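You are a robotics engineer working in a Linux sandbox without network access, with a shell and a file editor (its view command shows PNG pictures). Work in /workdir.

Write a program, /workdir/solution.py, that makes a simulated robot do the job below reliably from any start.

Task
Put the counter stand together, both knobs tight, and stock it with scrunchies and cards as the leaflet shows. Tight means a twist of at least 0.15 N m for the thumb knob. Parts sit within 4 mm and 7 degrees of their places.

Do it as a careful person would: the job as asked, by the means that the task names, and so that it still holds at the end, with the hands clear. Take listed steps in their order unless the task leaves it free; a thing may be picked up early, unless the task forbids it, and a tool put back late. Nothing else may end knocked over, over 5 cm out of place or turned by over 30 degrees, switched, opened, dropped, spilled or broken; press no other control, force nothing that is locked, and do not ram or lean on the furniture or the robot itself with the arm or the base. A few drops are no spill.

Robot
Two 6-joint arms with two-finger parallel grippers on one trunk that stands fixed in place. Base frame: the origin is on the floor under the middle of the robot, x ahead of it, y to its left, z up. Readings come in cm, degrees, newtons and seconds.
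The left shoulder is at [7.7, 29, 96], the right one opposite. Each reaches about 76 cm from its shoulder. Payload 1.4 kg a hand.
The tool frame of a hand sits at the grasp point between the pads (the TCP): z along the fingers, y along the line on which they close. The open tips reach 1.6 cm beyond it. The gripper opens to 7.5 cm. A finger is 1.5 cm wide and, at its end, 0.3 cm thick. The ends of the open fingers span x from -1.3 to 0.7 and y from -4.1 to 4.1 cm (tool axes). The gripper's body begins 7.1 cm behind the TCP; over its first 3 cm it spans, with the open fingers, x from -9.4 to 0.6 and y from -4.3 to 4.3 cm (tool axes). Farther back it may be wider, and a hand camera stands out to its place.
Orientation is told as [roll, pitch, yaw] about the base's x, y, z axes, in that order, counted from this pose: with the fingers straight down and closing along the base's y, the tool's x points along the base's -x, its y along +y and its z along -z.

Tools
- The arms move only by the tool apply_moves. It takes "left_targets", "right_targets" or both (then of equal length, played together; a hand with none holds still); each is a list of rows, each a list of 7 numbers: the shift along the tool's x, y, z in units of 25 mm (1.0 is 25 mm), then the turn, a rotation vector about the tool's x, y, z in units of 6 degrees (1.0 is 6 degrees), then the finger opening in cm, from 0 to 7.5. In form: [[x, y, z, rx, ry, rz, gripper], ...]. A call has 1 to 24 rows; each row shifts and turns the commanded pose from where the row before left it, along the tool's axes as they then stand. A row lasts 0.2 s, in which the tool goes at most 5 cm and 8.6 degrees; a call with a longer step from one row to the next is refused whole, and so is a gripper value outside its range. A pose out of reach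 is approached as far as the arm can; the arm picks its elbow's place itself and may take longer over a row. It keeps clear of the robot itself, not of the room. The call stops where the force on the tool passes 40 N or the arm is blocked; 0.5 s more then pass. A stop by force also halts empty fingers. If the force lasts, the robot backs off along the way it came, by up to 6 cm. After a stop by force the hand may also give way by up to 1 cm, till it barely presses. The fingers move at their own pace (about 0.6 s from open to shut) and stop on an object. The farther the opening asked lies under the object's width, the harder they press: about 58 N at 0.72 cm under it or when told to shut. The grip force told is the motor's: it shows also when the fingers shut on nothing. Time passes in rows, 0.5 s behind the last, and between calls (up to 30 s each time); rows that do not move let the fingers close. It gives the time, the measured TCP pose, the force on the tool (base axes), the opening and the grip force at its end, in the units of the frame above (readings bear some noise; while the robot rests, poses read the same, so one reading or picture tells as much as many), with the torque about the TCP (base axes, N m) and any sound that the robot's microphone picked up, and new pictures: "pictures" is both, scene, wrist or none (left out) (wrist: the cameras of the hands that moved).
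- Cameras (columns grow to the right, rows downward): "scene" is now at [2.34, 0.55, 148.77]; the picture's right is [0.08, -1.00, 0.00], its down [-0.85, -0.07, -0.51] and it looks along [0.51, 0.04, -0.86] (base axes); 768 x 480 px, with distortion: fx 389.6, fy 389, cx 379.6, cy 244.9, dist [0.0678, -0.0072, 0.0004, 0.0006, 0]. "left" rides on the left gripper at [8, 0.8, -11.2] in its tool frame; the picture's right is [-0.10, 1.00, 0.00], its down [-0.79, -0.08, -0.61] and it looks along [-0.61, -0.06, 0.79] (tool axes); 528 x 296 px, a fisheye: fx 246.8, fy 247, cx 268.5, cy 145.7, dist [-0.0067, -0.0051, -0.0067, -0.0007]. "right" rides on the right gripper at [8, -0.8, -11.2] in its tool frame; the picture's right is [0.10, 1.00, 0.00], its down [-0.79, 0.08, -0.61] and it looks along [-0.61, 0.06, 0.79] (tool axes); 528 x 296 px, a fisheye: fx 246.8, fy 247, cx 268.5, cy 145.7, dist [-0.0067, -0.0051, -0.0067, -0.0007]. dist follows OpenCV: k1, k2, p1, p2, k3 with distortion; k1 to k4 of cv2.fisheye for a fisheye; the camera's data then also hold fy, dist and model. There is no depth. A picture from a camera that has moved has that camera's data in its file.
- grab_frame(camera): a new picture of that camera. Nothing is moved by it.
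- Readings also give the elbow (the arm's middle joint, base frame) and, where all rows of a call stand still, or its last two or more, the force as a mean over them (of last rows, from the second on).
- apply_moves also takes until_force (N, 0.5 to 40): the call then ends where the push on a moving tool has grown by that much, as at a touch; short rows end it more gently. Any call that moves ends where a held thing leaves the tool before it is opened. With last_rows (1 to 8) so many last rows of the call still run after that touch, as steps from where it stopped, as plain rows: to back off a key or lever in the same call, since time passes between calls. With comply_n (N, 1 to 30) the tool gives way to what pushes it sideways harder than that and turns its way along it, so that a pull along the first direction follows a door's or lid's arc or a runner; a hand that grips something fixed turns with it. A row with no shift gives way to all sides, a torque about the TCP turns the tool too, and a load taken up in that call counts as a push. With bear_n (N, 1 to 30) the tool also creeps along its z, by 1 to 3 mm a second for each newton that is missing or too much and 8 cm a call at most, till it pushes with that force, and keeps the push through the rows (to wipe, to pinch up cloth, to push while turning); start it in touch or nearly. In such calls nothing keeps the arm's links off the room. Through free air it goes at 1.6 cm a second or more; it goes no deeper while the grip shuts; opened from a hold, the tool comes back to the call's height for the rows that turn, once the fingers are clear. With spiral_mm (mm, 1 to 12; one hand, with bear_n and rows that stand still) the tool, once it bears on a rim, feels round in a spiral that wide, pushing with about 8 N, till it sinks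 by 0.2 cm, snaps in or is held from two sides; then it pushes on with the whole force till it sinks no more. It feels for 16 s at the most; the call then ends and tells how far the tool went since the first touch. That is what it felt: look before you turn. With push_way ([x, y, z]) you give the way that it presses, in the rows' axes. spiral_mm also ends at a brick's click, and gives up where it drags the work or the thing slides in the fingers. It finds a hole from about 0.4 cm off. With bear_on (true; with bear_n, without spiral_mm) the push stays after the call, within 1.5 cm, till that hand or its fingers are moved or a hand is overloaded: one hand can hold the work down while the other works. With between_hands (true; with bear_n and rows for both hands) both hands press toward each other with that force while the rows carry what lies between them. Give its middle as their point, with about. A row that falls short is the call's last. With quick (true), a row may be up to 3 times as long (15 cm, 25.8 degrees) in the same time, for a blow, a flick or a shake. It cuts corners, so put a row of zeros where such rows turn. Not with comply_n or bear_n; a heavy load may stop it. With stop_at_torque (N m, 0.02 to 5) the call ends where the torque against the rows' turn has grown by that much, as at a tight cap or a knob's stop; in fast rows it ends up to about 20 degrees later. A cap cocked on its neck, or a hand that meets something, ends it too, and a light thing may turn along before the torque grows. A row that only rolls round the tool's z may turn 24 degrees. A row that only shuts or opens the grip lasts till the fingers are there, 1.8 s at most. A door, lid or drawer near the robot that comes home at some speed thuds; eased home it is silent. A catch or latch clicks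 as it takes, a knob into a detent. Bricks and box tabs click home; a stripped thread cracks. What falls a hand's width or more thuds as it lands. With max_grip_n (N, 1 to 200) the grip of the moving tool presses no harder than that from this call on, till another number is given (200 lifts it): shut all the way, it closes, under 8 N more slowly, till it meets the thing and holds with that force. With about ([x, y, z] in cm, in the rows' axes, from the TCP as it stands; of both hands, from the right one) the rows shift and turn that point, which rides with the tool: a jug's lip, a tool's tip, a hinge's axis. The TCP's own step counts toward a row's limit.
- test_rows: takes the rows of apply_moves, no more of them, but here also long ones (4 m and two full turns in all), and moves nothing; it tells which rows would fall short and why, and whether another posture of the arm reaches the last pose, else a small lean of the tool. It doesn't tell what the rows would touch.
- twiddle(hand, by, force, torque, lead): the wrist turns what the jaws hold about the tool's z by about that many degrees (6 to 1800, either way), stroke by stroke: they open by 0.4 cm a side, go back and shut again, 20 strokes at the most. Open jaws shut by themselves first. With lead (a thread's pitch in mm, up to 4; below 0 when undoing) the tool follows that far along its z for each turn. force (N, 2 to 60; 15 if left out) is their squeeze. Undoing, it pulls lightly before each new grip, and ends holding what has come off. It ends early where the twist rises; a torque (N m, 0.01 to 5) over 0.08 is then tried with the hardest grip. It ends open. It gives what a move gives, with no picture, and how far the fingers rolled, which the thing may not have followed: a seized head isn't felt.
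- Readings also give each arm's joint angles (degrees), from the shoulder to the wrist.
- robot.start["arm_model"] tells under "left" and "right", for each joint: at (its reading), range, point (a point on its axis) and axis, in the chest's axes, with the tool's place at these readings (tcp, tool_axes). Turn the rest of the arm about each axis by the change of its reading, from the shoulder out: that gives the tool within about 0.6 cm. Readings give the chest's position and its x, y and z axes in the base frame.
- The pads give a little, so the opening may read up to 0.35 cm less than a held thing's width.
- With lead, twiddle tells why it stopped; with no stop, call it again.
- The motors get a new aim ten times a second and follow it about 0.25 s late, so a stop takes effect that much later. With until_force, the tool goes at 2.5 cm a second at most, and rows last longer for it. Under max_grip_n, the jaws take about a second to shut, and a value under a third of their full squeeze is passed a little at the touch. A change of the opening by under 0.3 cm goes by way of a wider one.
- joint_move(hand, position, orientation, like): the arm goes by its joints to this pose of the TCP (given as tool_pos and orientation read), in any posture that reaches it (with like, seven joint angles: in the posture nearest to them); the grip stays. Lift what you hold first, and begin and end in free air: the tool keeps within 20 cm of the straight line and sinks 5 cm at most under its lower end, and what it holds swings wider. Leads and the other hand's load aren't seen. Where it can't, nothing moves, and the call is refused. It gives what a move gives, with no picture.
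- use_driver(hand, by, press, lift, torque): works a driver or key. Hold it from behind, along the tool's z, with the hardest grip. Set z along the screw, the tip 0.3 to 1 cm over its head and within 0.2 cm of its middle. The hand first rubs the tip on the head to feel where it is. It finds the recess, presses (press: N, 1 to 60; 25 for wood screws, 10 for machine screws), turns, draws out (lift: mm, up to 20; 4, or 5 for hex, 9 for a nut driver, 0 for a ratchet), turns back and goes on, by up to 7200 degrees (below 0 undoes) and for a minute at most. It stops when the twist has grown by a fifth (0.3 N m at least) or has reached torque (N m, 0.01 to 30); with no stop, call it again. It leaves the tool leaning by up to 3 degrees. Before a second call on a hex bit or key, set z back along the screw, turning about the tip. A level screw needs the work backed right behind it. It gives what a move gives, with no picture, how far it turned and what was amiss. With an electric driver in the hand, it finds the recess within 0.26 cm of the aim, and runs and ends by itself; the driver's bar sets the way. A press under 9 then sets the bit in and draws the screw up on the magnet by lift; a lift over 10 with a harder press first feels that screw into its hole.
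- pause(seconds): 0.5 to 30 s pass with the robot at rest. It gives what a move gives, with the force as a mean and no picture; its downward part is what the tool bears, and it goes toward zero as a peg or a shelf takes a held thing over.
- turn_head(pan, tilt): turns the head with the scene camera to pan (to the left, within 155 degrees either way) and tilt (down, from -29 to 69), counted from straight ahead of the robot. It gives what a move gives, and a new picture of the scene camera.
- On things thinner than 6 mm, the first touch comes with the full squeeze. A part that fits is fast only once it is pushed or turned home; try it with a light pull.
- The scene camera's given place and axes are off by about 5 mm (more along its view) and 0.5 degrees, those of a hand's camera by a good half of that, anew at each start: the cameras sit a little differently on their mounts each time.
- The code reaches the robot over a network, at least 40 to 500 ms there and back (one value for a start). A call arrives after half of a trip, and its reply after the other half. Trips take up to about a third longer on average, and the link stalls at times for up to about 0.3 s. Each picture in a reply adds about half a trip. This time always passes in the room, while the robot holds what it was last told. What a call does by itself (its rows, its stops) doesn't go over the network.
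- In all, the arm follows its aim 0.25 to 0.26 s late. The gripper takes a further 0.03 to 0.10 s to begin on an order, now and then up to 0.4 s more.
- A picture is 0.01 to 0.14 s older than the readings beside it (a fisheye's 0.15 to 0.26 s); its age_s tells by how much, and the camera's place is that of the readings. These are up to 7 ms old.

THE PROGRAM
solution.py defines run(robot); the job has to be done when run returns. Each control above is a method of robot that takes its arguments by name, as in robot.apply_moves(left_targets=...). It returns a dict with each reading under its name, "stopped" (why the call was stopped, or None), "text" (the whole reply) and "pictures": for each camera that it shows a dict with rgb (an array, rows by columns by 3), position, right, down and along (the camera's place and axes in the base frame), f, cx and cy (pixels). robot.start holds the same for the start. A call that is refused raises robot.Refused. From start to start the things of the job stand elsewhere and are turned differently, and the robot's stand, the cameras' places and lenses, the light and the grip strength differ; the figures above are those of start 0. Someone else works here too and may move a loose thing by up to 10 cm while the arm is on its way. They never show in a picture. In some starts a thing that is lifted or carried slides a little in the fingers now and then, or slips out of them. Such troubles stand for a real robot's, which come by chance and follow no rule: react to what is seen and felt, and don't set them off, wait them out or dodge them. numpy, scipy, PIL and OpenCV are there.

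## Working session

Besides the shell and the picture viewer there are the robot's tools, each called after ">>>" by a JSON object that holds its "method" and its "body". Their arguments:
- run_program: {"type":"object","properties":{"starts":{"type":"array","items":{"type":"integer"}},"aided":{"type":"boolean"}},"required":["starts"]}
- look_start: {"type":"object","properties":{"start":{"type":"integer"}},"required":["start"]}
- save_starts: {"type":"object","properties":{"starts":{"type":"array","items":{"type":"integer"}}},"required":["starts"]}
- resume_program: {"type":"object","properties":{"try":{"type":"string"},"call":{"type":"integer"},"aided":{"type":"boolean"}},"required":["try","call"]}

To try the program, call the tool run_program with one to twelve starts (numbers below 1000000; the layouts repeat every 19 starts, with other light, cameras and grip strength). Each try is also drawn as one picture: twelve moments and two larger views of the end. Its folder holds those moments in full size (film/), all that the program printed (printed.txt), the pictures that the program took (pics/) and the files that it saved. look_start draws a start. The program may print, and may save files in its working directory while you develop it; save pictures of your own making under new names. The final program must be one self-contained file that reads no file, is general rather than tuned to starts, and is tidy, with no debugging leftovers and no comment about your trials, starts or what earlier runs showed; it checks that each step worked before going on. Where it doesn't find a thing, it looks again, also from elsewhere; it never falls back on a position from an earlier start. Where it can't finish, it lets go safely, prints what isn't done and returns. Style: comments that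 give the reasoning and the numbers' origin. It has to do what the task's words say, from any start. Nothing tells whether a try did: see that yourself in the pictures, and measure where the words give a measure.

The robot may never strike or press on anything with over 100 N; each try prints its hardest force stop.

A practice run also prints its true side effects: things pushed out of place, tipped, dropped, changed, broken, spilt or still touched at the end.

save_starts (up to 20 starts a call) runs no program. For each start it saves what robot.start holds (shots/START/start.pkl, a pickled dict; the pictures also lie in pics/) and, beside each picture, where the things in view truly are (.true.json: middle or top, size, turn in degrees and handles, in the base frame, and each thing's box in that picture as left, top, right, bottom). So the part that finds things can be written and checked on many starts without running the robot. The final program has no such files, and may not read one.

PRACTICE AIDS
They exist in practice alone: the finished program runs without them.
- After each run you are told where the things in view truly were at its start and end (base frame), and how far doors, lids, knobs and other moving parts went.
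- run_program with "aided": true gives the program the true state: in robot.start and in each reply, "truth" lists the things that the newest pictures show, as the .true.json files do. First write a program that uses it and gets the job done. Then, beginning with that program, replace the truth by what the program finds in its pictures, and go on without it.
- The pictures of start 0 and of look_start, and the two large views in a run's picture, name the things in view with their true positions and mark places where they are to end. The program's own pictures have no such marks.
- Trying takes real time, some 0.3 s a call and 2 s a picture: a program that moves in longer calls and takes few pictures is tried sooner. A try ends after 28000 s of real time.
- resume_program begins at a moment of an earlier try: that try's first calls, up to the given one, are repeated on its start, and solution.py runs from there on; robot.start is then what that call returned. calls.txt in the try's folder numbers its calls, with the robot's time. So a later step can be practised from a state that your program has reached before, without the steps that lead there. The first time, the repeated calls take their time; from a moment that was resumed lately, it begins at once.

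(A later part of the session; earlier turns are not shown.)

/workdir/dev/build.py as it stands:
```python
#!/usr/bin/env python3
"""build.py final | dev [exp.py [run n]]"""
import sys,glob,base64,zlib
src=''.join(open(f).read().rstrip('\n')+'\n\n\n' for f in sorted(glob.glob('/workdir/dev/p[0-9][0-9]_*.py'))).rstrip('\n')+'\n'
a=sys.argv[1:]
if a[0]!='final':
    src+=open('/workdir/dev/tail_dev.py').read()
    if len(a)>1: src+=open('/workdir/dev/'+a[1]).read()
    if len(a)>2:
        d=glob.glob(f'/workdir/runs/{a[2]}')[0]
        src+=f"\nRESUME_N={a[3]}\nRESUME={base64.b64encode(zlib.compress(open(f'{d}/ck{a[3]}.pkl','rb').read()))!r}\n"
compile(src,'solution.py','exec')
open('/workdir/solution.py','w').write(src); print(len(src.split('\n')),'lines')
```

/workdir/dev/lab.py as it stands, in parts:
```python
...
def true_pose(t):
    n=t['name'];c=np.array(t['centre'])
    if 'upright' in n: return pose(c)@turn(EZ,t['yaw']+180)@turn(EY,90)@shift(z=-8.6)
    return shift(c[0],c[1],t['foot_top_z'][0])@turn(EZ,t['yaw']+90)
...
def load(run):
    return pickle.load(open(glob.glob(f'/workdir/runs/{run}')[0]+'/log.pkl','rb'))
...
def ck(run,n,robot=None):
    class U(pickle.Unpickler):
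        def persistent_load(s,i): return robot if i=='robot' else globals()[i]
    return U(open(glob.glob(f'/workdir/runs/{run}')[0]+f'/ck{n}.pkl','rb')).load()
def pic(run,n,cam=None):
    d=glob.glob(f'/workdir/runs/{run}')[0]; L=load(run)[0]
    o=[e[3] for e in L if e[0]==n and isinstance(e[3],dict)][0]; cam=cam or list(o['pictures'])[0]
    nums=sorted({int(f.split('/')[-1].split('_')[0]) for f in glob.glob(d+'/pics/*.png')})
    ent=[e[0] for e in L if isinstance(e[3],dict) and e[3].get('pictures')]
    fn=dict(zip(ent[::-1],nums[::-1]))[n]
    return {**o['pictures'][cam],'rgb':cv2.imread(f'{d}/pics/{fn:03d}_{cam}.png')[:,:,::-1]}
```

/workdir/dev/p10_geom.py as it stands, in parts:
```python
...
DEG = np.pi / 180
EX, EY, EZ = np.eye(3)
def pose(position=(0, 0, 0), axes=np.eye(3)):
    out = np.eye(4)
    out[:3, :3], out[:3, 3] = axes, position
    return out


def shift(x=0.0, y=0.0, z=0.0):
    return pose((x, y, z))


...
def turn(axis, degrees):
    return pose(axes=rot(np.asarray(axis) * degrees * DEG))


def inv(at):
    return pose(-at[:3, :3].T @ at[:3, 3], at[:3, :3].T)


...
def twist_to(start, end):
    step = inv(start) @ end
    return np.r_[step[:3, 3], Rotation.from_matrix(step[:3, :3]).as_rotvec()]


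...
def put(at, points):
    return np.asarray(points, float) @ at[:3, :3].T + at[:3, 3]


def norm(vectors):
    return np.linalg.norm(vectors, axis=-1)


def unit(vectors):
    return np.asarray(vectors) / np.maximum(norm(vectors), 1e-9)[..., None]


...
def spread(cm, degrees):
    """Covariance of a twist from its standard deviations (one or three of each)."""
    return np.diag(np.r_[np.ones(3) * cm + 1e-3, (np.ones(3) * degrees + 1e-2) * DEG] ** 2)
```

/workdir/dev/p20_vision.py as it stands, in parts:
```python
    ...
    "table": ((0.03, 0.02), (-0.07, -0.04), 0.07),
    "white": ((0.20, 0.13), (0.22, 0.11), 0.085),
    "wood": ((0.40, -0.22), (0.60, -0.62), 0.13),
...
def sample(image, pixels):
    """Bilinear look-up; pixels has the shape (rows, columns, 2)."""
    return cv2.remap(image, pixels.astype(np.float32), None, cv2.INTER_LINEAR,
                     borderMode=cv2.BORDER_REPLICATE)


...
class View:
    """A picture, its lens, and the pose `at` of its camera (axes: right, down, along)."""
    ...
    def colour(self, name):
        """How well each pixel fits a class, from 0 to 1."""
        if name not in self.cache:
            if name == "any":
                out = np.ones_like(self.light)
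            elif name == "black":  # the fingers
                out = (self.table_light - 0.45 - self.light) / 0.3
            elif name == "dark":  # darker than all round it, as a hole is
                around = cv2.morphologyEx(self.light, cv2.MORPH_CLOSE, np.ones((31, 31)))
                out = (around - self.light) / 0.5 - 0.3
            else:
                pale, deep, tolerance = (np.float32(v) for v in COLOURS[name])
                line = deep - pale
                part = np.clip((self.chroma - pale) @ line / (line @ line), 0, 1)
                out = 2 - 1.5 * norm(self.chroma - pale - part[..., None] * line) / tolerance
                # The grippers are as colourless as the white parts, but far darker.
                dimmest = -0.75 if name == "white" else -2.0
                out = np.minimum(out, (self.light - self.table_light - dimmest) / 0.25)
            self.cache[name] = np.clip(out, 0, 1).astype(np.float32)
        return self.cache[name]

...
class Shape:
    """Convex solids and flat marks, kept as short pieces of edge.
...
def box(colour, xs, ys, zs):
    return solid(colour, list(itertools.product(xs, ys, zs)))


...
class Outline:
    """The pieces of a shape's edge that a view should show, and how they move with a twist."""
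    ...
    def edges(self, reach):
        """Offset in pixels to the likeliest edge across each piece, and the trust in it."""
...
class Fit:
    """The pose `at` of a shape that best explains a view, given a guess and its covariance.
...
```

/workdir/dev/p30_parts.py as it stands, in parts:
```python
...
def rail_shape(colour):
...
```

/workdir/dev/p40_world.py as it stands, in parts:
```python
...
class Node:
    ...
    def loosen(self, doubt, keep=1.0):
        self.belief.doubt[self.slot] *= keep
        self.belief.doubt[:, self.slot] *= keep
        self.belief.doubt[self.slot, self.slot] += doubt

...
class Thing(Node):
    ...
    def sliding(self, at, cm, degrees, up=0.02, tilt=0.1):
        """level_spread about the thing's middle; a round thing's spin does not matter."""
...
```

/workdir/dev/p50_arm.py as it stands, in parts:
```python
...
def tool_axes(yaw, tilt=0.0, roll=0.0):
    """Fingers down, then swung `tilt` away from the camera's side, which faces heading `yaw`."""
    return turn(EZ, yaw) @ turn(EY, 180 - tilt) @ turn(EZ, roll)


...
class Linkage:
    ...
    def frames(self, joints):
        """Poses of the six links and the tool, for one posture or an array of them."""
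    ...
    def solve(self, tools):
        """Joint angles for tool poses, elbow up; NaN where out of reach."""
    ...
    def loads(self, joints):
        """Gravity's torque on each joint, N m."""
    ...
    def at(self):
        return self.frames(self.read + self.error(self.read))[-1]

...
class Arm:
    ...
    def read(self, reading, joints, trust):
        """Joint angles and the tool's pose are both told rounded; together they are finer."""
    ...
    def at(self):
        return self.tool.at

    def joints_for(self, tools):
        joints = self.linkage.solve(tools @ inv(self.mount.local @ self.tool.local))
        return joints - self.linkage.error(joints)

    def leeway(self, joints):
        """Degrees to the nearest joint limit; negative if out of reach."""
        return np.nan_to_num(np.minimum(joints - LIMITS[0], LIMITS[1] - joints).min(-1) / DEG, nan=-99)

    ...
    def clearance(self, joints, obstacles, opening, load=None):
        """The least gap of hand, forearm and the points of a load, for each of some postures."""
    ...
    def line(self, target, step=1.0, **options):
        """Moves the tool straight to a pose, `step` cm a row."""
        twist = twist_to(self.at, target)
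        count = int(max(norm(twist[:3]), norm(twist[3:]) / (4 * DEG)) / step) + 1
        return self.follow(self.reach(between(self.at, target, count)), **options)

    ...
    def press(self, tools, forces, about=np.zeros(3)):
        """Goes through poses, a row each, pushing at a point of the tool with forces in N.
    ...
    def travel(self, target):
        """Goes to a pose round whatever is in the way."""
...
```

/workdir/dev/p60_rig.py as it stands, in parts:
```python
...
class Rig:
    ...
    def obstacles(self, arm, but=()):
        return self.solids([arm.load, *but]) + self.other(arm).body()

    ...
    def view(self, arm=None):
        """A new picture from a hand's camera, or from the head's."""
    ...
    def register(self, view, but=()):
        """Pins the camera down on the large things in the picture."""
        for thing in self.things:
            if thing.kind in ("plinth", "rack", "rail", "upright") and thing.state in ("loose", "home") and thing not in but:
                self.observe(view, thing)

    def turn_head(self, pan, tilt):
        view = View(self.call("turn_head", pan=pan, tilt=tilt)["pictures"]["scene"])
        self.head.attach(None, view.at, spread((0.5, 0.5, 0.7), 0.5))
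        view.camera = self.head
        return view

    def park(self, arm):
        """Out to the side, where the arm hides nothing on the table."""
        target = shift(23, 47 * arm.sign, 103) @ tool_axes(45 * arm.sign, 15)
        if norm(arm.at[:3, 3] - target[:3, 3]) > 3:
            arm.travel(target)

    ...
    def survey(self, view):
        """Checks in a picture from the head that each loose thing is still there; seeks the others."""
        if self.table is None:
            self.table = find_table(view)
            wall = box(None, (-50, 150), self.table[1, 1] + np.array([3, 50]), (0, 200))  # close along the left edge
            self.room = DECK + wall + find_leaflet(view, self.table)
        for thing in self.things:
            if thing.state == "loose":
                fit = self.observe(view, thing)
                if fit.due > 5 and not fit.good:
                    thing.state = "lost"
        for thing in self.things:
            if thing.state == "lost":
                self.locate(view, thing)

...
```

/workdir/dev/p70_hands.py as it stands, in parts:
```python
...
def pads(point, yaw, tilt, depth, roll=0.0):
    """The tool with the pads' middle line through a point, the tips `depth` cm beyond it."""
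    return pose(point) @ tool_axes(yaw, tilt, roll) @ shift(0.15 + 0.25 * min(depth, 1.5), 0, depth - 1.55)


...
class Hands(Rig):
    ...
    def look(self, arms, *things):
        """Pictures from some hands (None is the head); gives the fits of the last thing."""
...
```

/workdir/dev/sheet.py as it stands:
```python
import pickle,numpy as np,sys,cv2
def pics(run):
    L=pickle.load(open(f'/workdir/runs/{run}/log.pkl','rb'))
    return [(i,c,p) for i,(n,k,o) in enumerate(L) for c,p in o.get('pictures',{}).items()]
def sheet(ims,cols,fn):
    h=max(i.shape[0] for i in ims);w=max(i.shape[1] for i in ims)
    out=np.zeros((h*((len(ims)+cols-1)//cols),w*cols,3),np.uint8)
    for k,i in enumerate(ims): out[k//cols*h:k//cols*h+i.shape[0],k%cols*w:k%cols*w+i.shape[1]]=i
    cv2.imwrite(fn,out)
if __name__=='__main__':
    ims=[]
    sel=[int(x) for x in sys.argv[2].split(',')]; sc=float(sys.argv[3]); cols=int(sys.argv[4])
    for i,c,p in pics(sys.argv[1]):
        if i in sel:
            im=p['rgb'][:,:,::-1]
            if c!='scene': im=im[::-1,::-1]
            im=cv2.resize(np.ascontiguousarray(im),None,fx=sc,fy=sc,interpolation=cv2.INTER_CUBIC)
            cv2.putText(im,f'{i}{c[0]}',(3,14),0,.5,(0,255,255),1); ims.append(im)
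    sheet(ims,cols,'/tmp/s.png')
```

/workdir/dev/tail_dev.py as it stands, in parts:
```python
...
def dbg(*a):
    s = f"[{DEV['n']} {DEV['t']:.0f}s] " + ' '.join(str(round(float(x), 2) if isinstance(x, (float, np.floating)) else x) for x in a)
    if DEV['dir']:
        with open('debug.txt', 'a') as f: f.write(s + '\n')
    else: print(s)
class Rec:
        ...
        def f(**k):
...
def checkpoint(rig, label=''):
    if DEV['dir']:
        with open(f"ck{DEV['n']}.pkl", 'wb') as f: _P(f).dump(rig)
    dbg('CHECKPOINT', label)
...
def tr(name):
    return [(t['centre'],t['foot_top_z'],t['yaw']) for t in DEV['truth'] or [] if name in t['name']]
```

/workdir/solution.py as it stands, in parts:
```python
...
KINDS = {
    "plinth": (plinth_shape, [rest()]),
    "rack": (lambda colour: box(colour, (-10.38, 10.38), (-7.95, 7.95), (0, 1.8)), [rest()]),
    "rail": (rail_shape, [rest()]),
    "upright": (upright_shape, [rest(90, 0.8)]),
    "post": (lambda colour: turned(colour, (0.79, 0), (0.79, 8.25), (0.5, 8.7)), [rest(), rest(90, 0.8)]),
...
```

View /tmp/s.png

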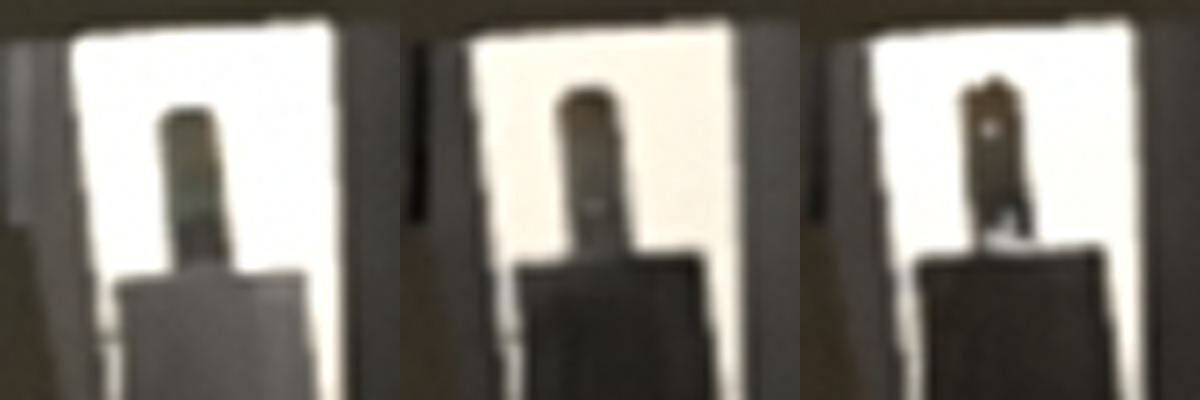

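```bash
cd /workdir/dev; cat > e5.py <<'E'
def experiment(rig):
    P=rig.plinth; arm=rig.right; R=rig.rack; tip=np.array([-.15,0,1.55])
    def drag(p,yaw,tilt,move,N,name):
        arm.opening=0; t=pose(p)@tool_axes(yaw,tilt)@pose(-tip)
        arm.travel(shift(z=2)@t); rig.register(rig.view(arm)); arm.line(shift(z=.2)@t,.4)
        move=np.array(move,float)
        arm.press([t]*3+[pose(move*i/14)@t for i in range(15)]+[pose(move)@t]*2,[-N*EZ*min(1,(i+1)/3)+unit(move)*(.5*N)*min(1,max(0,i-2)/3) for i in range(20)],tip)
        dbg(name,N,'tip',put(arm.at,tip)-p,'F',arm.force)
        arm.press([arm.at]*3,[-N*EZ*a for a in (.7,.3,0)],tip)
        arm.line(shift(z=2)@arm.at); rig.view(arm); dbg(tr(name))
    dbg(tr('rack'),tr('head'))
    drag(put(R.at,(-9,0,1.8)),0,30,(-4,0,0),5,'head')
    R.loosen(R.sliding(R.at,3,8)); rig.look([arm,None],R)
    drag(put(R.at,(-9,0,1.8)),0,30,(-4,0,0),10,'head')
    R.loosen(R.sliding(R.at,3,8)); rig.look([arm,None],R)
    drag(put(P.at,(0,-2,2.6)),30,35,(0,7,0),10,'plinth')
E
./build.py dev e5.py 007_start3 24
cat > /tmp/b.py <<'E'
exec(open('/workdir/dev/lab.py').read())
r=ck('007_start3',24); arm=r.right
for k in range(19):
    S=pickle.load(open(f'/workdir/shots/{k}/start.pkl','rb'))
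    T=[t for f in glob.glob(f'/workdir/shots/{k}/pics/*.true.json') for t in (lambda j: j if isinstance(j,list) else j.get('things',j))(json.load(open(f)))]
    h=[t for t in T if 'header' in t['name']]; p=[t for t in T if 'plinth' in t['name']][0]
    if not h: print(k,None); continue
    H=true_pose(h[0]); best=None
    for mis in range(0,50,3):
        c=[(y,z,yaw,tilt) for y in (-6,-3,0,3,6) for z in (5,) for yaw in (90,-90) for tilt in range(-90,91,10)]
        tools=np.array([H@shift(0,y,z)@turn(EY,-mis)@pads((0,0,0),yaw,tilt,.5) for y,z,yaw,tilt in c])
        J=arm.linkage.solve(tools); ok=arm.leeway(J)>1
        if ok.any(): ok[ok]=arm.clearance(J[ok],Shape(),2)>.3
        if ok.any(): best=(mis,[c[i] for i in np.flatnonzero(ok)][:3],ok.sum()); break
    print(k,p['centre'][:2],h[0]['centre'][:2],h[0]['yaw']+90,round((H[:3,3]-(6,-30,0))@H[:3,0],1),best)
E
python3 /tmp/b.py
```

```text
1399 lines
0 [60.6, -7.7] [63.6, -38.5] 0.0 57.6 (12, [(-6, 5, 90, -20), (-6, 5, -90, 30), (-6, 5, -90, 40)], np.int64(23))
1 [65.7, 3.4] [63.8, -36.0] -28.0 53.9 (0, [(-3, 5, 90, 60), (-3, 5, 90, 70), (0, 5, 90, 60)], np.int64(13))
2 [58.5, 2.9] [56.9, -30.8] 1.0 50.9 (0, [(-6, 5, 90, -50), (-6, 5, 90, -40), (-6, 5, 90, -30)], np.int64(72))
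3 [56.0, 2.4] [58.6, -28.5] 0.0 52.6 (0, [(6, 5, 90, 30), (6, 5, 90, 40), (6, 5, -90, -20)], np.int64(4))
4 [54.0, 4.5] [59.5, -29.1] 15.0 51.9 (0, [(-6, 5, 90, -60), (-6, 5, 90, -50), (-6, 5, 90, -40)], np.int64(51))
5 [54.2, 4.9] [61.7, -34.2] -9.0 55.7 (9, [(-6, 5, 90, -10), (-6, 5, 90, 0), (-6, 5, 90, 10)], np.int64(44))
6 [53.3, 9.9] [61.0, -26.9] 7.0 55.0 (6, [(-6, 5, 90, -30), (-6, 5, 90, -20), (-6, 5, 90, -10)], np.int64(27))
7 [64.0, -0.6] [65.6, -33.4] -1.0 59.7 (18, [(-6, 5, 90, -20), (-6, 5, 90, -10), (-6, 5, 90, 0)], np.int64(39))
8 [51.8, -1.0] [49.6, -36.9] -13.0 44.0 (0, [(-6, 5, 90, -60), (-6, 5, 90, -50), (-6, 5, 90, -40)], np.int64(115))
9 [63.6, 3.1] [63.7, -28.5] 0.0 57.7 (12, [(-6, 5, 90, 0), (-6, 5, -90, 10), (-6, 5, -90, 20)], np.int64(20))
10 [56.3, 2.6] [53.3, -30.7] -6.0 47.1 (0, [(-6, 5, 90, -50), (-6, 5, 90, -40), (-6, 5, 90, -30)], np.int64(108))
11 [58.8, -0.4] [57.8, -32.9] 3.0 51.6 (0, [(-6, 5, 90, -50), (-6, 5, 90, -40), (-6, 5, 90, -30)], np.int64(55))
12 [56.7, 12.6] [65.9, -24.8] 30.0 54.5 (0, [(-6, 5, -90, 70), (-3, 5, -90, 70), (0, 5, -90, 70)], np.int64(5))
13 [56.9, 2.8] [52.7, -30.1] -5.0 46.5 (0, [(-6, 5, 90, -50), (-6, 5, 90, -40), (-6, 5, 90, -30)], np.int64(108))
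14 [58.1, 4.4] [62.3, -28.5] 2.0 56.3 (9, [(-6, 5, 90, -10), (-6, 5, 90, 0), (-6, 5, -90, 20)], np.int64(21))
15 [63.8, 13.0] [68.4, -31.7] -24.0 57.7 (9, [(0, 5, 90, 70), (3, 5, 90, 70), (6, 5, 90, 70)], np.int64(3))
16 [64.5, -5.6] [69.6, -43.2] -15.0 64.8 (30, [(-6, 5, 90, 0), (-6, 5, 90, 10), (-6, 5, 90, 20)], np.int64(33))
17 [59.2, 15.3] [64.2, -19.4] -2.0 57.8 (12, [(-6, 5, 90, 20), (-6, 5, 90, 30), (-3, 5, 90, 30)], np.int64(13))
18 [59.7, -0.5] [56.6, -35.6] 2.0 50.4 (0, [(-6, 5, 90, -60), (-6, 5, 90, -50), (-6, 5, 90, -40)], np.int64(77))
```

>>> {"method": "resume_program", "body": {"try": "007_start3", "call": 24, "aided": true}}

```text
start 3: the program ran to its end; ended at 88 s after 26 calls; force stops 1, the hardest at 40 N; side effects: none; picture: runs/012_start3/film.png
truly, at the start (base frame, cm): stand plinth middle [56.0, 2.4, 75.3], turned -95.0 degrees; stand upright middle [32.3, 23.2, 74.8], turned 78.0 degrees; scrunchie post middle [44.7, 18.7, 78.4], turned -111.0 degrees; stand upright middle [39.0, 19.1, 74.8], turned 96.0 degrees; scrunchie post middle [45.0, 10.7, 78.4], turned -70.0 degrees; hook rail middle [38.2, -5.1, 75.3], turned -88.0 degrees; header card middle [58.6, -28.5, 77.6], turned -90.0 degrees; hang card middle [50.0, -32.7, 78.8], turned -90.0 degrees; hang card middle [43.4, -24.3, 78.8], turned -90.0 degrees; hang card middle [43.4, -32.7, 78.8], turned -90.0 degrees; hang card middle [50.0, -24.3, 78.8], turned -90.0 degrees; stand scrunchie middle [44.6, 43.5, 74.7], turned -29.0 degrees; stand scrunchie middle [50.6, 54.4, 74.7], turned 131.0 degrees; stand scrunchie middle [56.1, 37.4, 74.7], turned 177.0 degrees; stand scrunchie middle [29.7, 42.1, 74.7], turned 87.0 degrees; stand scrunchie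 middle [78.3, 32.1, 74.7], turned -22.0 degrees
truly, at the end (base frame, cm): stand plinth middle [56.1, 2.5, 75.3], turned -95.0 degrees; stand upright middle [32.3, 23.2, 74.8], turned 78.0 degrees; scrunchie post middle [44.7, 18.7, 78.4], turned -111.0 degrees; stand upright middle [39.0, 19.1, 74.8], turned 96.0 degrees; scrunchie post middle [45.0, 10.7, 78.4], turned -70.0 degrees; hook rail middle [38.2, -5.1, 75.3], turned -88.0 degrees; header card middle [58.4, -28.5, 77.6], turned -90.0 degrees; hang card middle [49.8, -32.7, 78.8], turned -90.0 degrees; hang card middle [43.2, -24.3, 78.8], turned -90.0 degrees; hang card middle [43.2, -32.7, 78.8], turned -90.0 degrees; hang card middle [49.8, -24.3, 78.8], turned -90.0 degrees; stand scrunchie middle [44.6, 43.5, 74.7], turned -29.0 degrees; stand scrunchie middle [50.6, 54.4, 74.7], turned 131.0 degrees; stand scrunchie middle [56.1, 37.4, 74.7], turned 177.0 degrees; stand scrunchie middle [29.7, 42.1, 74.7], turned 87.0 degrees; stand scrunchie middle [78.3, 32.1, 74.7], turned -22.0 degrees
```

```bash
cd /workdir/runs; cat 012*/debug.txt | cut -c1-200
```

```text
[24 0s] [] [([58.6, -28.5, 77.6], [74.6, 80.6], -90.0)]
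[28 60s] head 5 tip [-6.13 -0.23 -1.27] F [ 4.  -0.2  0.3]
[31 63s] [([58.6, -28.5, 77.6], [74.6, 80.6], -90.0)]
[37 70s]   > apply_moves stops so far: 1, the hardest at 40 N | stopped in row 14 (right hand): the force on the tool passed its limit at 40 N (the readings are from after the stop); the commanded pos
[37 70s] head 10 tip [-4.93  0.03 -1.15] F [-2.6 -0.6  2.4]
[38 72s]   > apply_moves stops so far: 1, the hardest at 40 N
[39 73s]   > apply_moves stops so far: 1, the hardest at 40 N
[40 73s] [([58.4, -28.5, 77.6], [74.6, 80.6], -90.0)]
[43 75s]   > joint_move stops so far: 1, the hardest at 40 N
[44 79s]   > apply_moves stops so far: 1, the hardest at 40 N
[46 81s]   > apply_moves stops so far: 1, the hardest at 40 N
[47 85s]   > apply_moves stops so far: 1, the hardest at 40 N
[47 85s] plinth 10 tip [-0.55  7.28  0.6 ] F [-3.9 -6.9 11.3]
[48 86s]   > apply_moves stops so far: 1, the hardest at 40 N
[49 88s]   > apply_moves stops so far: 1, the hardest at 40 N
[50 88s] [([56.1, 2.5, 75.3], [74.0, 76.6], -95.0)]
[50 88s] cpu 1.61
```

```bash
cd /workdir/dev; cat >> lab.py <<'E'
def explain(view,shape,at,cover,sc=4,w=140,h=70,label=''):
    o=Outline(view,shape,at,cover); e=o.edges(2.5); off,tr=e[:2]
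    im=cv2.resize(view.rgb[:,:,::-1].astype(np.uint8),None,fx=sc,fy=sc,interpolation=cv2.INTER_CUBIC)
    for i,(p,n,a,t) in enumerate(zip(o.pixels,o.normals,off,tr)):
        P=lambda p: tuple(np.rint((p+.5)*sc-.5).astype(int))
        if t>.15: cv2.line(im,P(p),P(p+a*n),(0,255,255),1)
        cv2.circle(im,P(p),1,(255,0,0) if t>.15 and abs(a)<1.3 else (0,200,0) if len(e)>2 and e[2][i]>.5 else (0,0,255),-1)
    c=(o.pixels.min(0)+o.pixels.max(0))/2
    im=cv2.getRectSubPix(im,(int(w*sc),int(h*sc)),(float(c[0]*sc),float(c[1]*sc)))
    im=np.ascontiguousarray(im[::-1,::-1] if view.fisheye else im); cv2.putText(im,label,(3,14),0,.5,(0,255,255),1)
    return im
E
cat > /tmp/b.py <<'E'
exec(open('/workdir/dev/lab.py').read())
import collections
st=collections.defaultdict(list); ims=[]
for d in sorted(glob.glob('/workdir/runs/00[56]*')):
    run=d.split('/')[-1]; L,O=load(run)
    for b in O:
        if b['due']>5: st[b['name'].split()[-1],b['cam']=='scene'].append(b['match'])
    bad=[b for b in O if 'rail' in b['name'] and not b['good'] and b['due']>30]
    for b in bad[:2]:
        v=View(pic(run,b['n'])); v.at=b['view']; sh=rail_shape('white'); f=Fit(v,sh,b['at'],spread(.2,.5),Shape())
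        ims.append(explain(v,sh,f.at,Shape(),2.6,195,90,f"{run} {b['n']} {b['match']:.2f} {b['surprise']:.0f}"))
for k,v in sorted(st.items()): print(k,len(v),np.percentile(v,[0,10,50,90]))
sheet(ims[:9],3,'/tmp/s.png')
E
python3 /tmp/b.py
```

```text
('card', True) 52 [0.48 0.52 0.6  0.64]
('fingers', False) 54 [0.47 0.74 0.79 0.82]
('header', True) 15 [0.4  0.46 0.65 0.89]
('knob', True) 28 [0.64 0.74 0.85 0.99]
('plinth', False) 54 [0.08 0.78 0.86 0.95]
('plinth', True) 14 [0.87 0.88 0.89 0.99]
('post', True) 28 [0.64 0.72 0.98 1.  ]
('rack', False) 43 [0.68 0.9  0.96 1.  ]
('rack', True) 14 [0.52 0.62 0.73 0.96]
('rail', False) 46 [0.14 0.51 0.73 0.85]
('rail', True) 13 [0.52 0.54 0.65 0.68]
('scrunchie', True) 84 [0.98 1.   1.   1.  ]
('upright', False) 89 [0.   0.6  0.89 0.98]
('upright', True) 28 [0.53 0.55 0.62 0.82]
```

View /tmp/s.png

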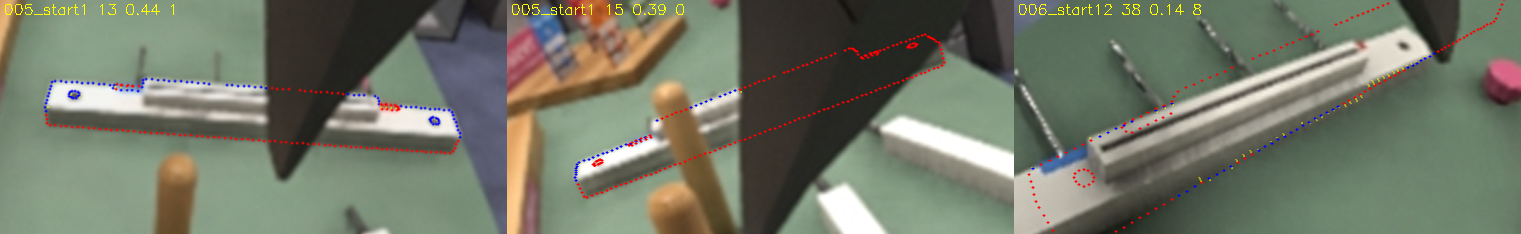

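```bash
cd /workdir/dev; cat > /tmp/b.py <<'E'
exec(open('/workdir/dev/lab.py').read())
R=[]
for d in sorted(glob.glob('/workdir/runs/00[567]*')):
    run=d.split('/')[-1]; L,O=load(run)
    print(run,[(b['n'],b['name'][-6:],round(b['match'],2),round(b['surprise'])) for b in O if b['cam']!='scene' and b['due']>10 and (not b['good'] or b['surprise']>12) and b['n']<45])
    for b in O:
        if b['good'] and b['name'] in('white rail','white upright') and b['due']>60 and b['cam']!='scene':
            v=View(pic(run,b['n'])); v.at=b['view']; sh=KINDS[b['name'][6:]][0]('white')
            o=Outline(v,sh,b['at'],Shape()); k=(o.colours=='white')&(norm(o.pixels[:,None]-b['fit']).min(1)<.7)
            f=np.dstack([v.chroma,v.light-v.table_light]).astype(np.float32)
            if k.any(): R+=list(np.c_[sample(f,(o.pixels-2.2*o.normals)[None,k])[0],sample(f,(o.pixels+3*o.normals)[None,k])[0]])
R=np.array(R)
for lo,hi in ((-3,-1.3),(-1.3,-.9),(-.9,-.6),(-.6,-.3),(-.3,0),(0,.3),(.3,2)):
    k=(R[:,2]>lo)&(R[:,2]<hi); print(lo,k.sum(),'in',np.percentile(R[k,:2],[5,50,95],axis=0).T.ravel(),'out',np.percentile(R[k,3:5],[10,50,75],axis=0).T.ravel())
E
python3 /tmp/b.py | sed 's/np.float64//g'; GUESS=1 ./show.py 006_start12 33-41 .75 4
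```

```text
005_start0 []
005_start1 [(9, 'plinth', (0.85), 25), (13, 'e rail', (0.44), 1), (15, 'e rail', (0.39), 0)]
005_start3 []
005_start6 []
006_start0 [(7, 'plinth', (0.94), 15), (13, 'plinth', (0.79), 42), (13, 'd rack', (0.68), 16), (13, 'pright', (0.69), 21), (38, 'plinth', (0.9), 14), (38, 'pright', (0.4), 1), (40, 'pright', (0.39), 1)]
006_start10 [(9, 'ingers', (0.47), 2), (38, 'plinth', (0.92), 19), (38, 'e rail', (0.83), 23)]
006_start12 [(32, 'plinth', (0.85), 14), (36, 'plinth', (0.82), 19), (38, 'plinth', (0.08), 3), (38, 'e rail', (0.14), 8)]
006_start3 [(38, 'e rail', (0.75), 15)]
006_start6 [(38, 'pright', (0.36), 0)]
006_start9 []
007_start3 [(20, 'e rail', (0.74), 13), (36, 'e rail', (0.82), 12), (40, 'plinth', (0.81), 21)]
007_start6 [(9, 'plinth', (0.89), 20), (9, 'pright', (0.75), 31), (9, 'pright', (0.66), 25), (11, 'plinth', (0.86), 24), (20, 'pright', (0.26), 0), (33, 'plinth', (0.82), 14)]
-3 24 in [-0.45  0.08  1.16 -0.65 -0.1   0.02] out [ 0.    0.01  0.03 -0.05  0.01  0.01]
-1.3 237 in [-0.41  0.22  1.22 -0.56  0.06  0.2 ] out [-0.01  0.02  0.06 -0.02  0.01  0.02]
-0.9 650 in [-0.32  0.15  0.96 -0.47  0.03  0.45] out [-0.02  0.01  0.03 -0.03  0.    0.01]
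-0.6 1777 in [-0.22  0.16  0.72 -0.32  0.06  0.43] out [-0.01  0.01  0.03 -0.02  0.    0.01]
-0.3 3269 in [0.11 0.16 0.29 0.01 0.08 0.12] out [-0.01  0.    0.02 -0.02  0.    0.01]
0 2410 in [0.14 0.19 0.32 0.03 0.1  0.13] out [-0.01  0.01  0.04 -0.03  0.    0.01]
0.3 8670 in [0.13 0.18 0.21 0.11 0.13 0.17] out [-0.01  0.01  0.02 -0.01  0.    0.01]
3
```

View /tmp/s.png

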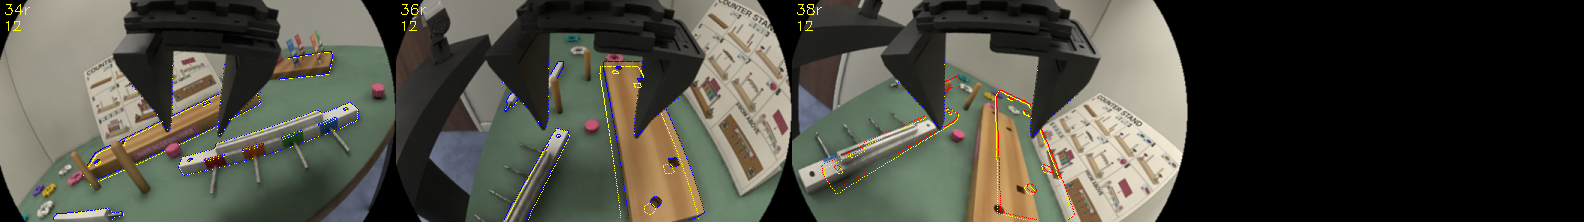

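```bash
cd /workdir/dev; python3 - <<'E'
s=open('p20_vision.py').read()
s=s.replace('"white": ((0.20, 0.13), (0.22, 0.11), 0.085)','"white": ((0.13, 0.05), (0.22, 0.13), 0.07)').replace("dimmest = -0.75 if","dimmest = -0.85 if")
open('p20_vision.py','w').write(s)
E
cat > /tmp/b.py <<'E'
exec(open('/workdir/dev/lab.py').read())
for run,N in (('006_start12',58),('006_start0',60)):
    L,O=load(run); r=ck(run,N)
    for a in r.arms: print(a.linkage.offsets.values/DEG,a.linkage.sag.values/DEG,twist_to(np.eye(4),a.mount.local),twist_to(a.bracket,a.camera.local))
    for b in O:
        if b['cam']!='scene' and b['name'] in('fingers','wood plinth'):
            v=View(pic(run,b['n'])); a=getattr(r,b['cam']); t=twist_to(v.at,b['view']); q=a.linkage.solve(v.at@inv(a.bracket))
            if b['name']=='fingers': f=b['away']; continue
            print(b['n'],'q',(q/DEG).round(),'ld',a.linkage.loads(q)[1:],'cam',v.at[:3,:3]@t[:3],v.at[:3,:3]@t[3:]/DEG,'pl',b['at'][:2,3],round(b['surprise']),'f',f[:3])
E
python3 /tmp/b.py
```

```text
[-0.49 -1.21  1.07  0.78  0.65  0.04] [ 0.    0.04  0.07  0.33  0.15 -0.  ] [-0.09 -0.09 -0.26 -0.    0.   -0.  ] [ 0.09 -0.04 -0.26 -0.01  0.    0.  ]
[ 0.65  1.5  -0.77  4.63 -3.74 -2.46] [ 0.    0.02 -0.1   1.32  0.22  0.  ] [-0.09  0.28  0.28 -0.01  0.01 -0.  ] [-0.01 -0.2  -0.37 -0.01  0.   -0.  ]
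7 q [-18.   4.  29.  44.   5. -18.] ld [ 5.96  5.46  0.56 -0.04 -0.  ] cam [-1.19  0.41  0.57] [1.08 1.03 0.19] pl [55.46 12.7 ] 3 f [-0.11 -0.13  0.21]
9 q [ -8.  30.  -9.  64. -10.  73.] ld [ 9.46  5.37  0.29  0.08 -0.  ] cam [-0.69  0.13  0.74] [0.85 1.64 0.09] pl [55.66 12.76] 3 f [0.   0.01 0.01]
11 q [ 15.  12.  34.  26. -32. 100.] ld [ 6.78  5.09  0.68  0.3  -0.01] cam [-0.99  0.06  0.16] [-0.11  1.38  0.18] pl [55.86 12.73] 1 f [ 0. -0.  0.]
32 q [ 51.  39. -21.  62. -11.  50.] ld [10.75  5.55  0.46  0.1  -0.  ] cam [-0.45 -1.31 -0.61] [-6.61  0.63  3.61] pl [55.76 12.61] 14 f [-0.34 -0.01  0.24]
34 q [ 61.  19.  31.   2. -22.  82.] ld [ 8.08  5.36  1.15  0.17 -0.02] cam [-0.5  -1.33 -1.76] [-8.4  -0.1   1.33] pl [55.64 12.32] 4 f [ 0.01 -0.01 -0.03]
36 q [ 36.  54. -53.  77.  10. -39.] ld [12.12  5.41  0.48 -0.09 -0.  ] cam [-0.5  -0.87  0.4 ] [-6.58  2.89  3.05] pl [55.51 12.26] 19 f [ 0.01 -0.   -0.  ]
38 q [ 29.  12.  33.   3.  15. -54.] ld [ 7.41  5.66  1.23 -0.11  0.01] cam [-0.75 -1.01 -0.25] [-7.08  3.34  0.86] pl [55.62 12.36] 3 f [0. 0. 0.]
[-1.13 -2.41  2.26 -5.92  0.83 -1.57] [ 0.   -0.01  0.23  0.74  0.27  0.  ] [ 0.34 -0.64 -0.36  0.01  0.   -0.  ] [ 0.31 -0.58 -0.12 -0.01 -0.   -0.  ]
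[ 0.03  0.7  -0.43  1.56 -1.39 -1.77] [ 0.   -0.11 -0.    0.53  0.15  0.  ] [-0.3   0.12  0.45  0.    0.01 -0.  ] [ 0.18  0.2  -0.22 -0.01 -0.   -0.  ]
7 q [-41.  36. -17.  59.  10. -41.] ld [10.47  5.58  0.5  -0.09  0.  ] cam [-1.02 -0.53 -0.31] [-3.85 -3.55  1.05] pl [60.94 -7.42] 15 f [-0.45 -0.33 -0.19]
9 q [-47.  19.  32.   7.  17. -65.] ld [ 7.91  5.22  1.03 -0.14  0.01] cam [-0.86 -1.29 -0.13] [-4.21 -3.98  0.97] pl [61.1  -7.49] 10 f [-0.    0.01 -0.01]
11 q [-32.  54. -51.  82.  -7.  49.] ld [11.96  5.25  0.27  0.05  0.  ] cam [-0.09 -0.    0.08] [-2.75 -3.53  0.88] pl [61.45 -7.64] 8 f [ 0.02 -0.   -0.01]
13 q [-19.  24.  20.  20. -17.  67.] ld [ 8.71  5.34  0.87  0.14 -0.01] cam [0.31 0.13 0.11] [-2.25 -3.57  0.65] pl [61.59 -7.69] 42 f [ 0.01 -0.   -0.  ]
34 q [23. 20.  8. 48. -6. 22.] ld [ 8.31  5.55  0.56  0.05 -0.  ] cam [ 0.52 -0.07  0.12] [-2.31  0.67  1.55] pl [61.39 -7.73] 5 f [ 0.07 -0.18  0.34]
36 q [26. -1. 58. -8. -3. 52.] ld [ 4.93  5.13  1.25  0.   -0.02] cam [ 0.4  -0.5   0.04] [-3.32  0.97  0.92] pl [61.32 -7.84] 2 f [ 0.01  0.   -0.04]
38 q [ 12.  44. -34.  75.  11. -66.] ld [11.15  5.38  0.31 -0.09  0.  ] cam [-0.23  0.24  0.95] [-1.95 -0.76  1.87] pl [61.25 -7.91] 14 f [-0.01  0.    0.03]
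40 q [ -6.  19.  24.  25.  30. -89.] ld [ 8.02  5.29  0.77 -0.28  0.01] cam [-0.57  0.21  0.4 ] [-1.96  0.11  0.87] pl [61.14 -7.98] 3 f [-0.   -0.    0.02]
```

```bash
cd /workdir/dev; cat > e6.py <<'E'
def experiment(rig):
    for arm in rig.arms: rig.park(arm)
    rig.survey(rig.turn_head(0, 55))
    for arm in rig.arms: rig.view(arm)
    checkpoint(rig)
    rng=np.random.default_rng(int(rig.plinth.at[0,3]*1000))
    rig.room+=box(None,(20,90),(-70,70),(70,84))
    for arm in rig.arms:
        n=0
        while n<26:
            t=pose(rig.plinth.centre+(rng.uniform(-15,0),rng.uniform(-10,15)*arm.sign,0))@tool_axes(rng.uniform(-100,40)*arm.sign,rng.uniform(-15,65),rng.normal()*25)@shift(9,0,-rng.uniform(12,28))
            q=arm.joints_for(t[None])
            if arm.leeway(q)[0]>4 and arm.clearance(q,rig.obstacles(arm),7.5)[0]>3:
                try: arm.travel(t)
                except Trouble as e: dbg(e); continue
                rig.view(arm); n+=1
        rig.park(arm); rig.view(arm)
E
sed -i 's/shift(23, 47 \* arm.sign, 103) @ tool_axes(45 \* arm.sign, 15)/shift(27, 48 * arm.sign, 106) @ tool_axes(-30 * arm.sign, 18)/' p60_rig.py
cat > /tmp/b.py <<'E'
exec(open('/workdir/dev/lab.py').read())
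r=ck('006_start0',60); a=r.left
q=a.linkage.solve(shift(27, 48, 106) @ tool_axes(-30, 18)); print(q/DEG,a.clearance(q[None],box(None,(-50,150),(64,90),(0,200)),7.5),[f[:3,3] for f in a.linkage.frames(q)])
E
python3 /tmp/b.py; ./build.py dev e6.py
```

```text
[ 42.49   1.66  -6.76  89.51 -17.14  71.64] [12.78] [array([ 6., 30., 96.]), array([ 7.47, 31.35, 96.  ]), array([  8.04,  31.87, 122.39]), array([ 25.64,  47.99, 130.54]), array([ 26.17,  48.48, 123.18]), array([ 26.17,  48.48, 123.18]), array([ 27.,  48., 106.])]
1397 lines
```

```bash
cd /workdir/dev; cat > /tmp/b.py <<'E'
exec(open('/workdir/dev/lab.py').read())
r=ck('006_start0',60); a=r.left
for p,y,t in (((27,46,102),-20,24),((26,46,101),-25,22),((27,47,103),-15,25)):
    q=a.linkage.solve(pose(p) @ tool_axes(y,t)); print(q/DEG,a.clearance(q[None],box(None,(-50,150),(60,90),(0,200)),7.5))
E
python3 /tmp/b.py; sed -i 's/shift(27, 48 \* arm.sign, 106) @ tool_axes(-30 \* arm.sign, 18)/shift(27, 46 * arm.sign, 102) @ tool_axes(-20 * arm.sign, 24)/; s/np.array(\[3, 50\])/np.array([0, 50])/' p60_rig.py; ./build.py dev e6.py
```

```text
[ 42.6   -7.31  11.84  73.89 -21.17  60.43] [11.36]
[ 43.13  -7.37  13.84  74.98 -20.34  66.59] [10.54]
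[ 44.56  -6.72   9.25  74.18 -21.37  57.04] [11.28]
1397 lines
```

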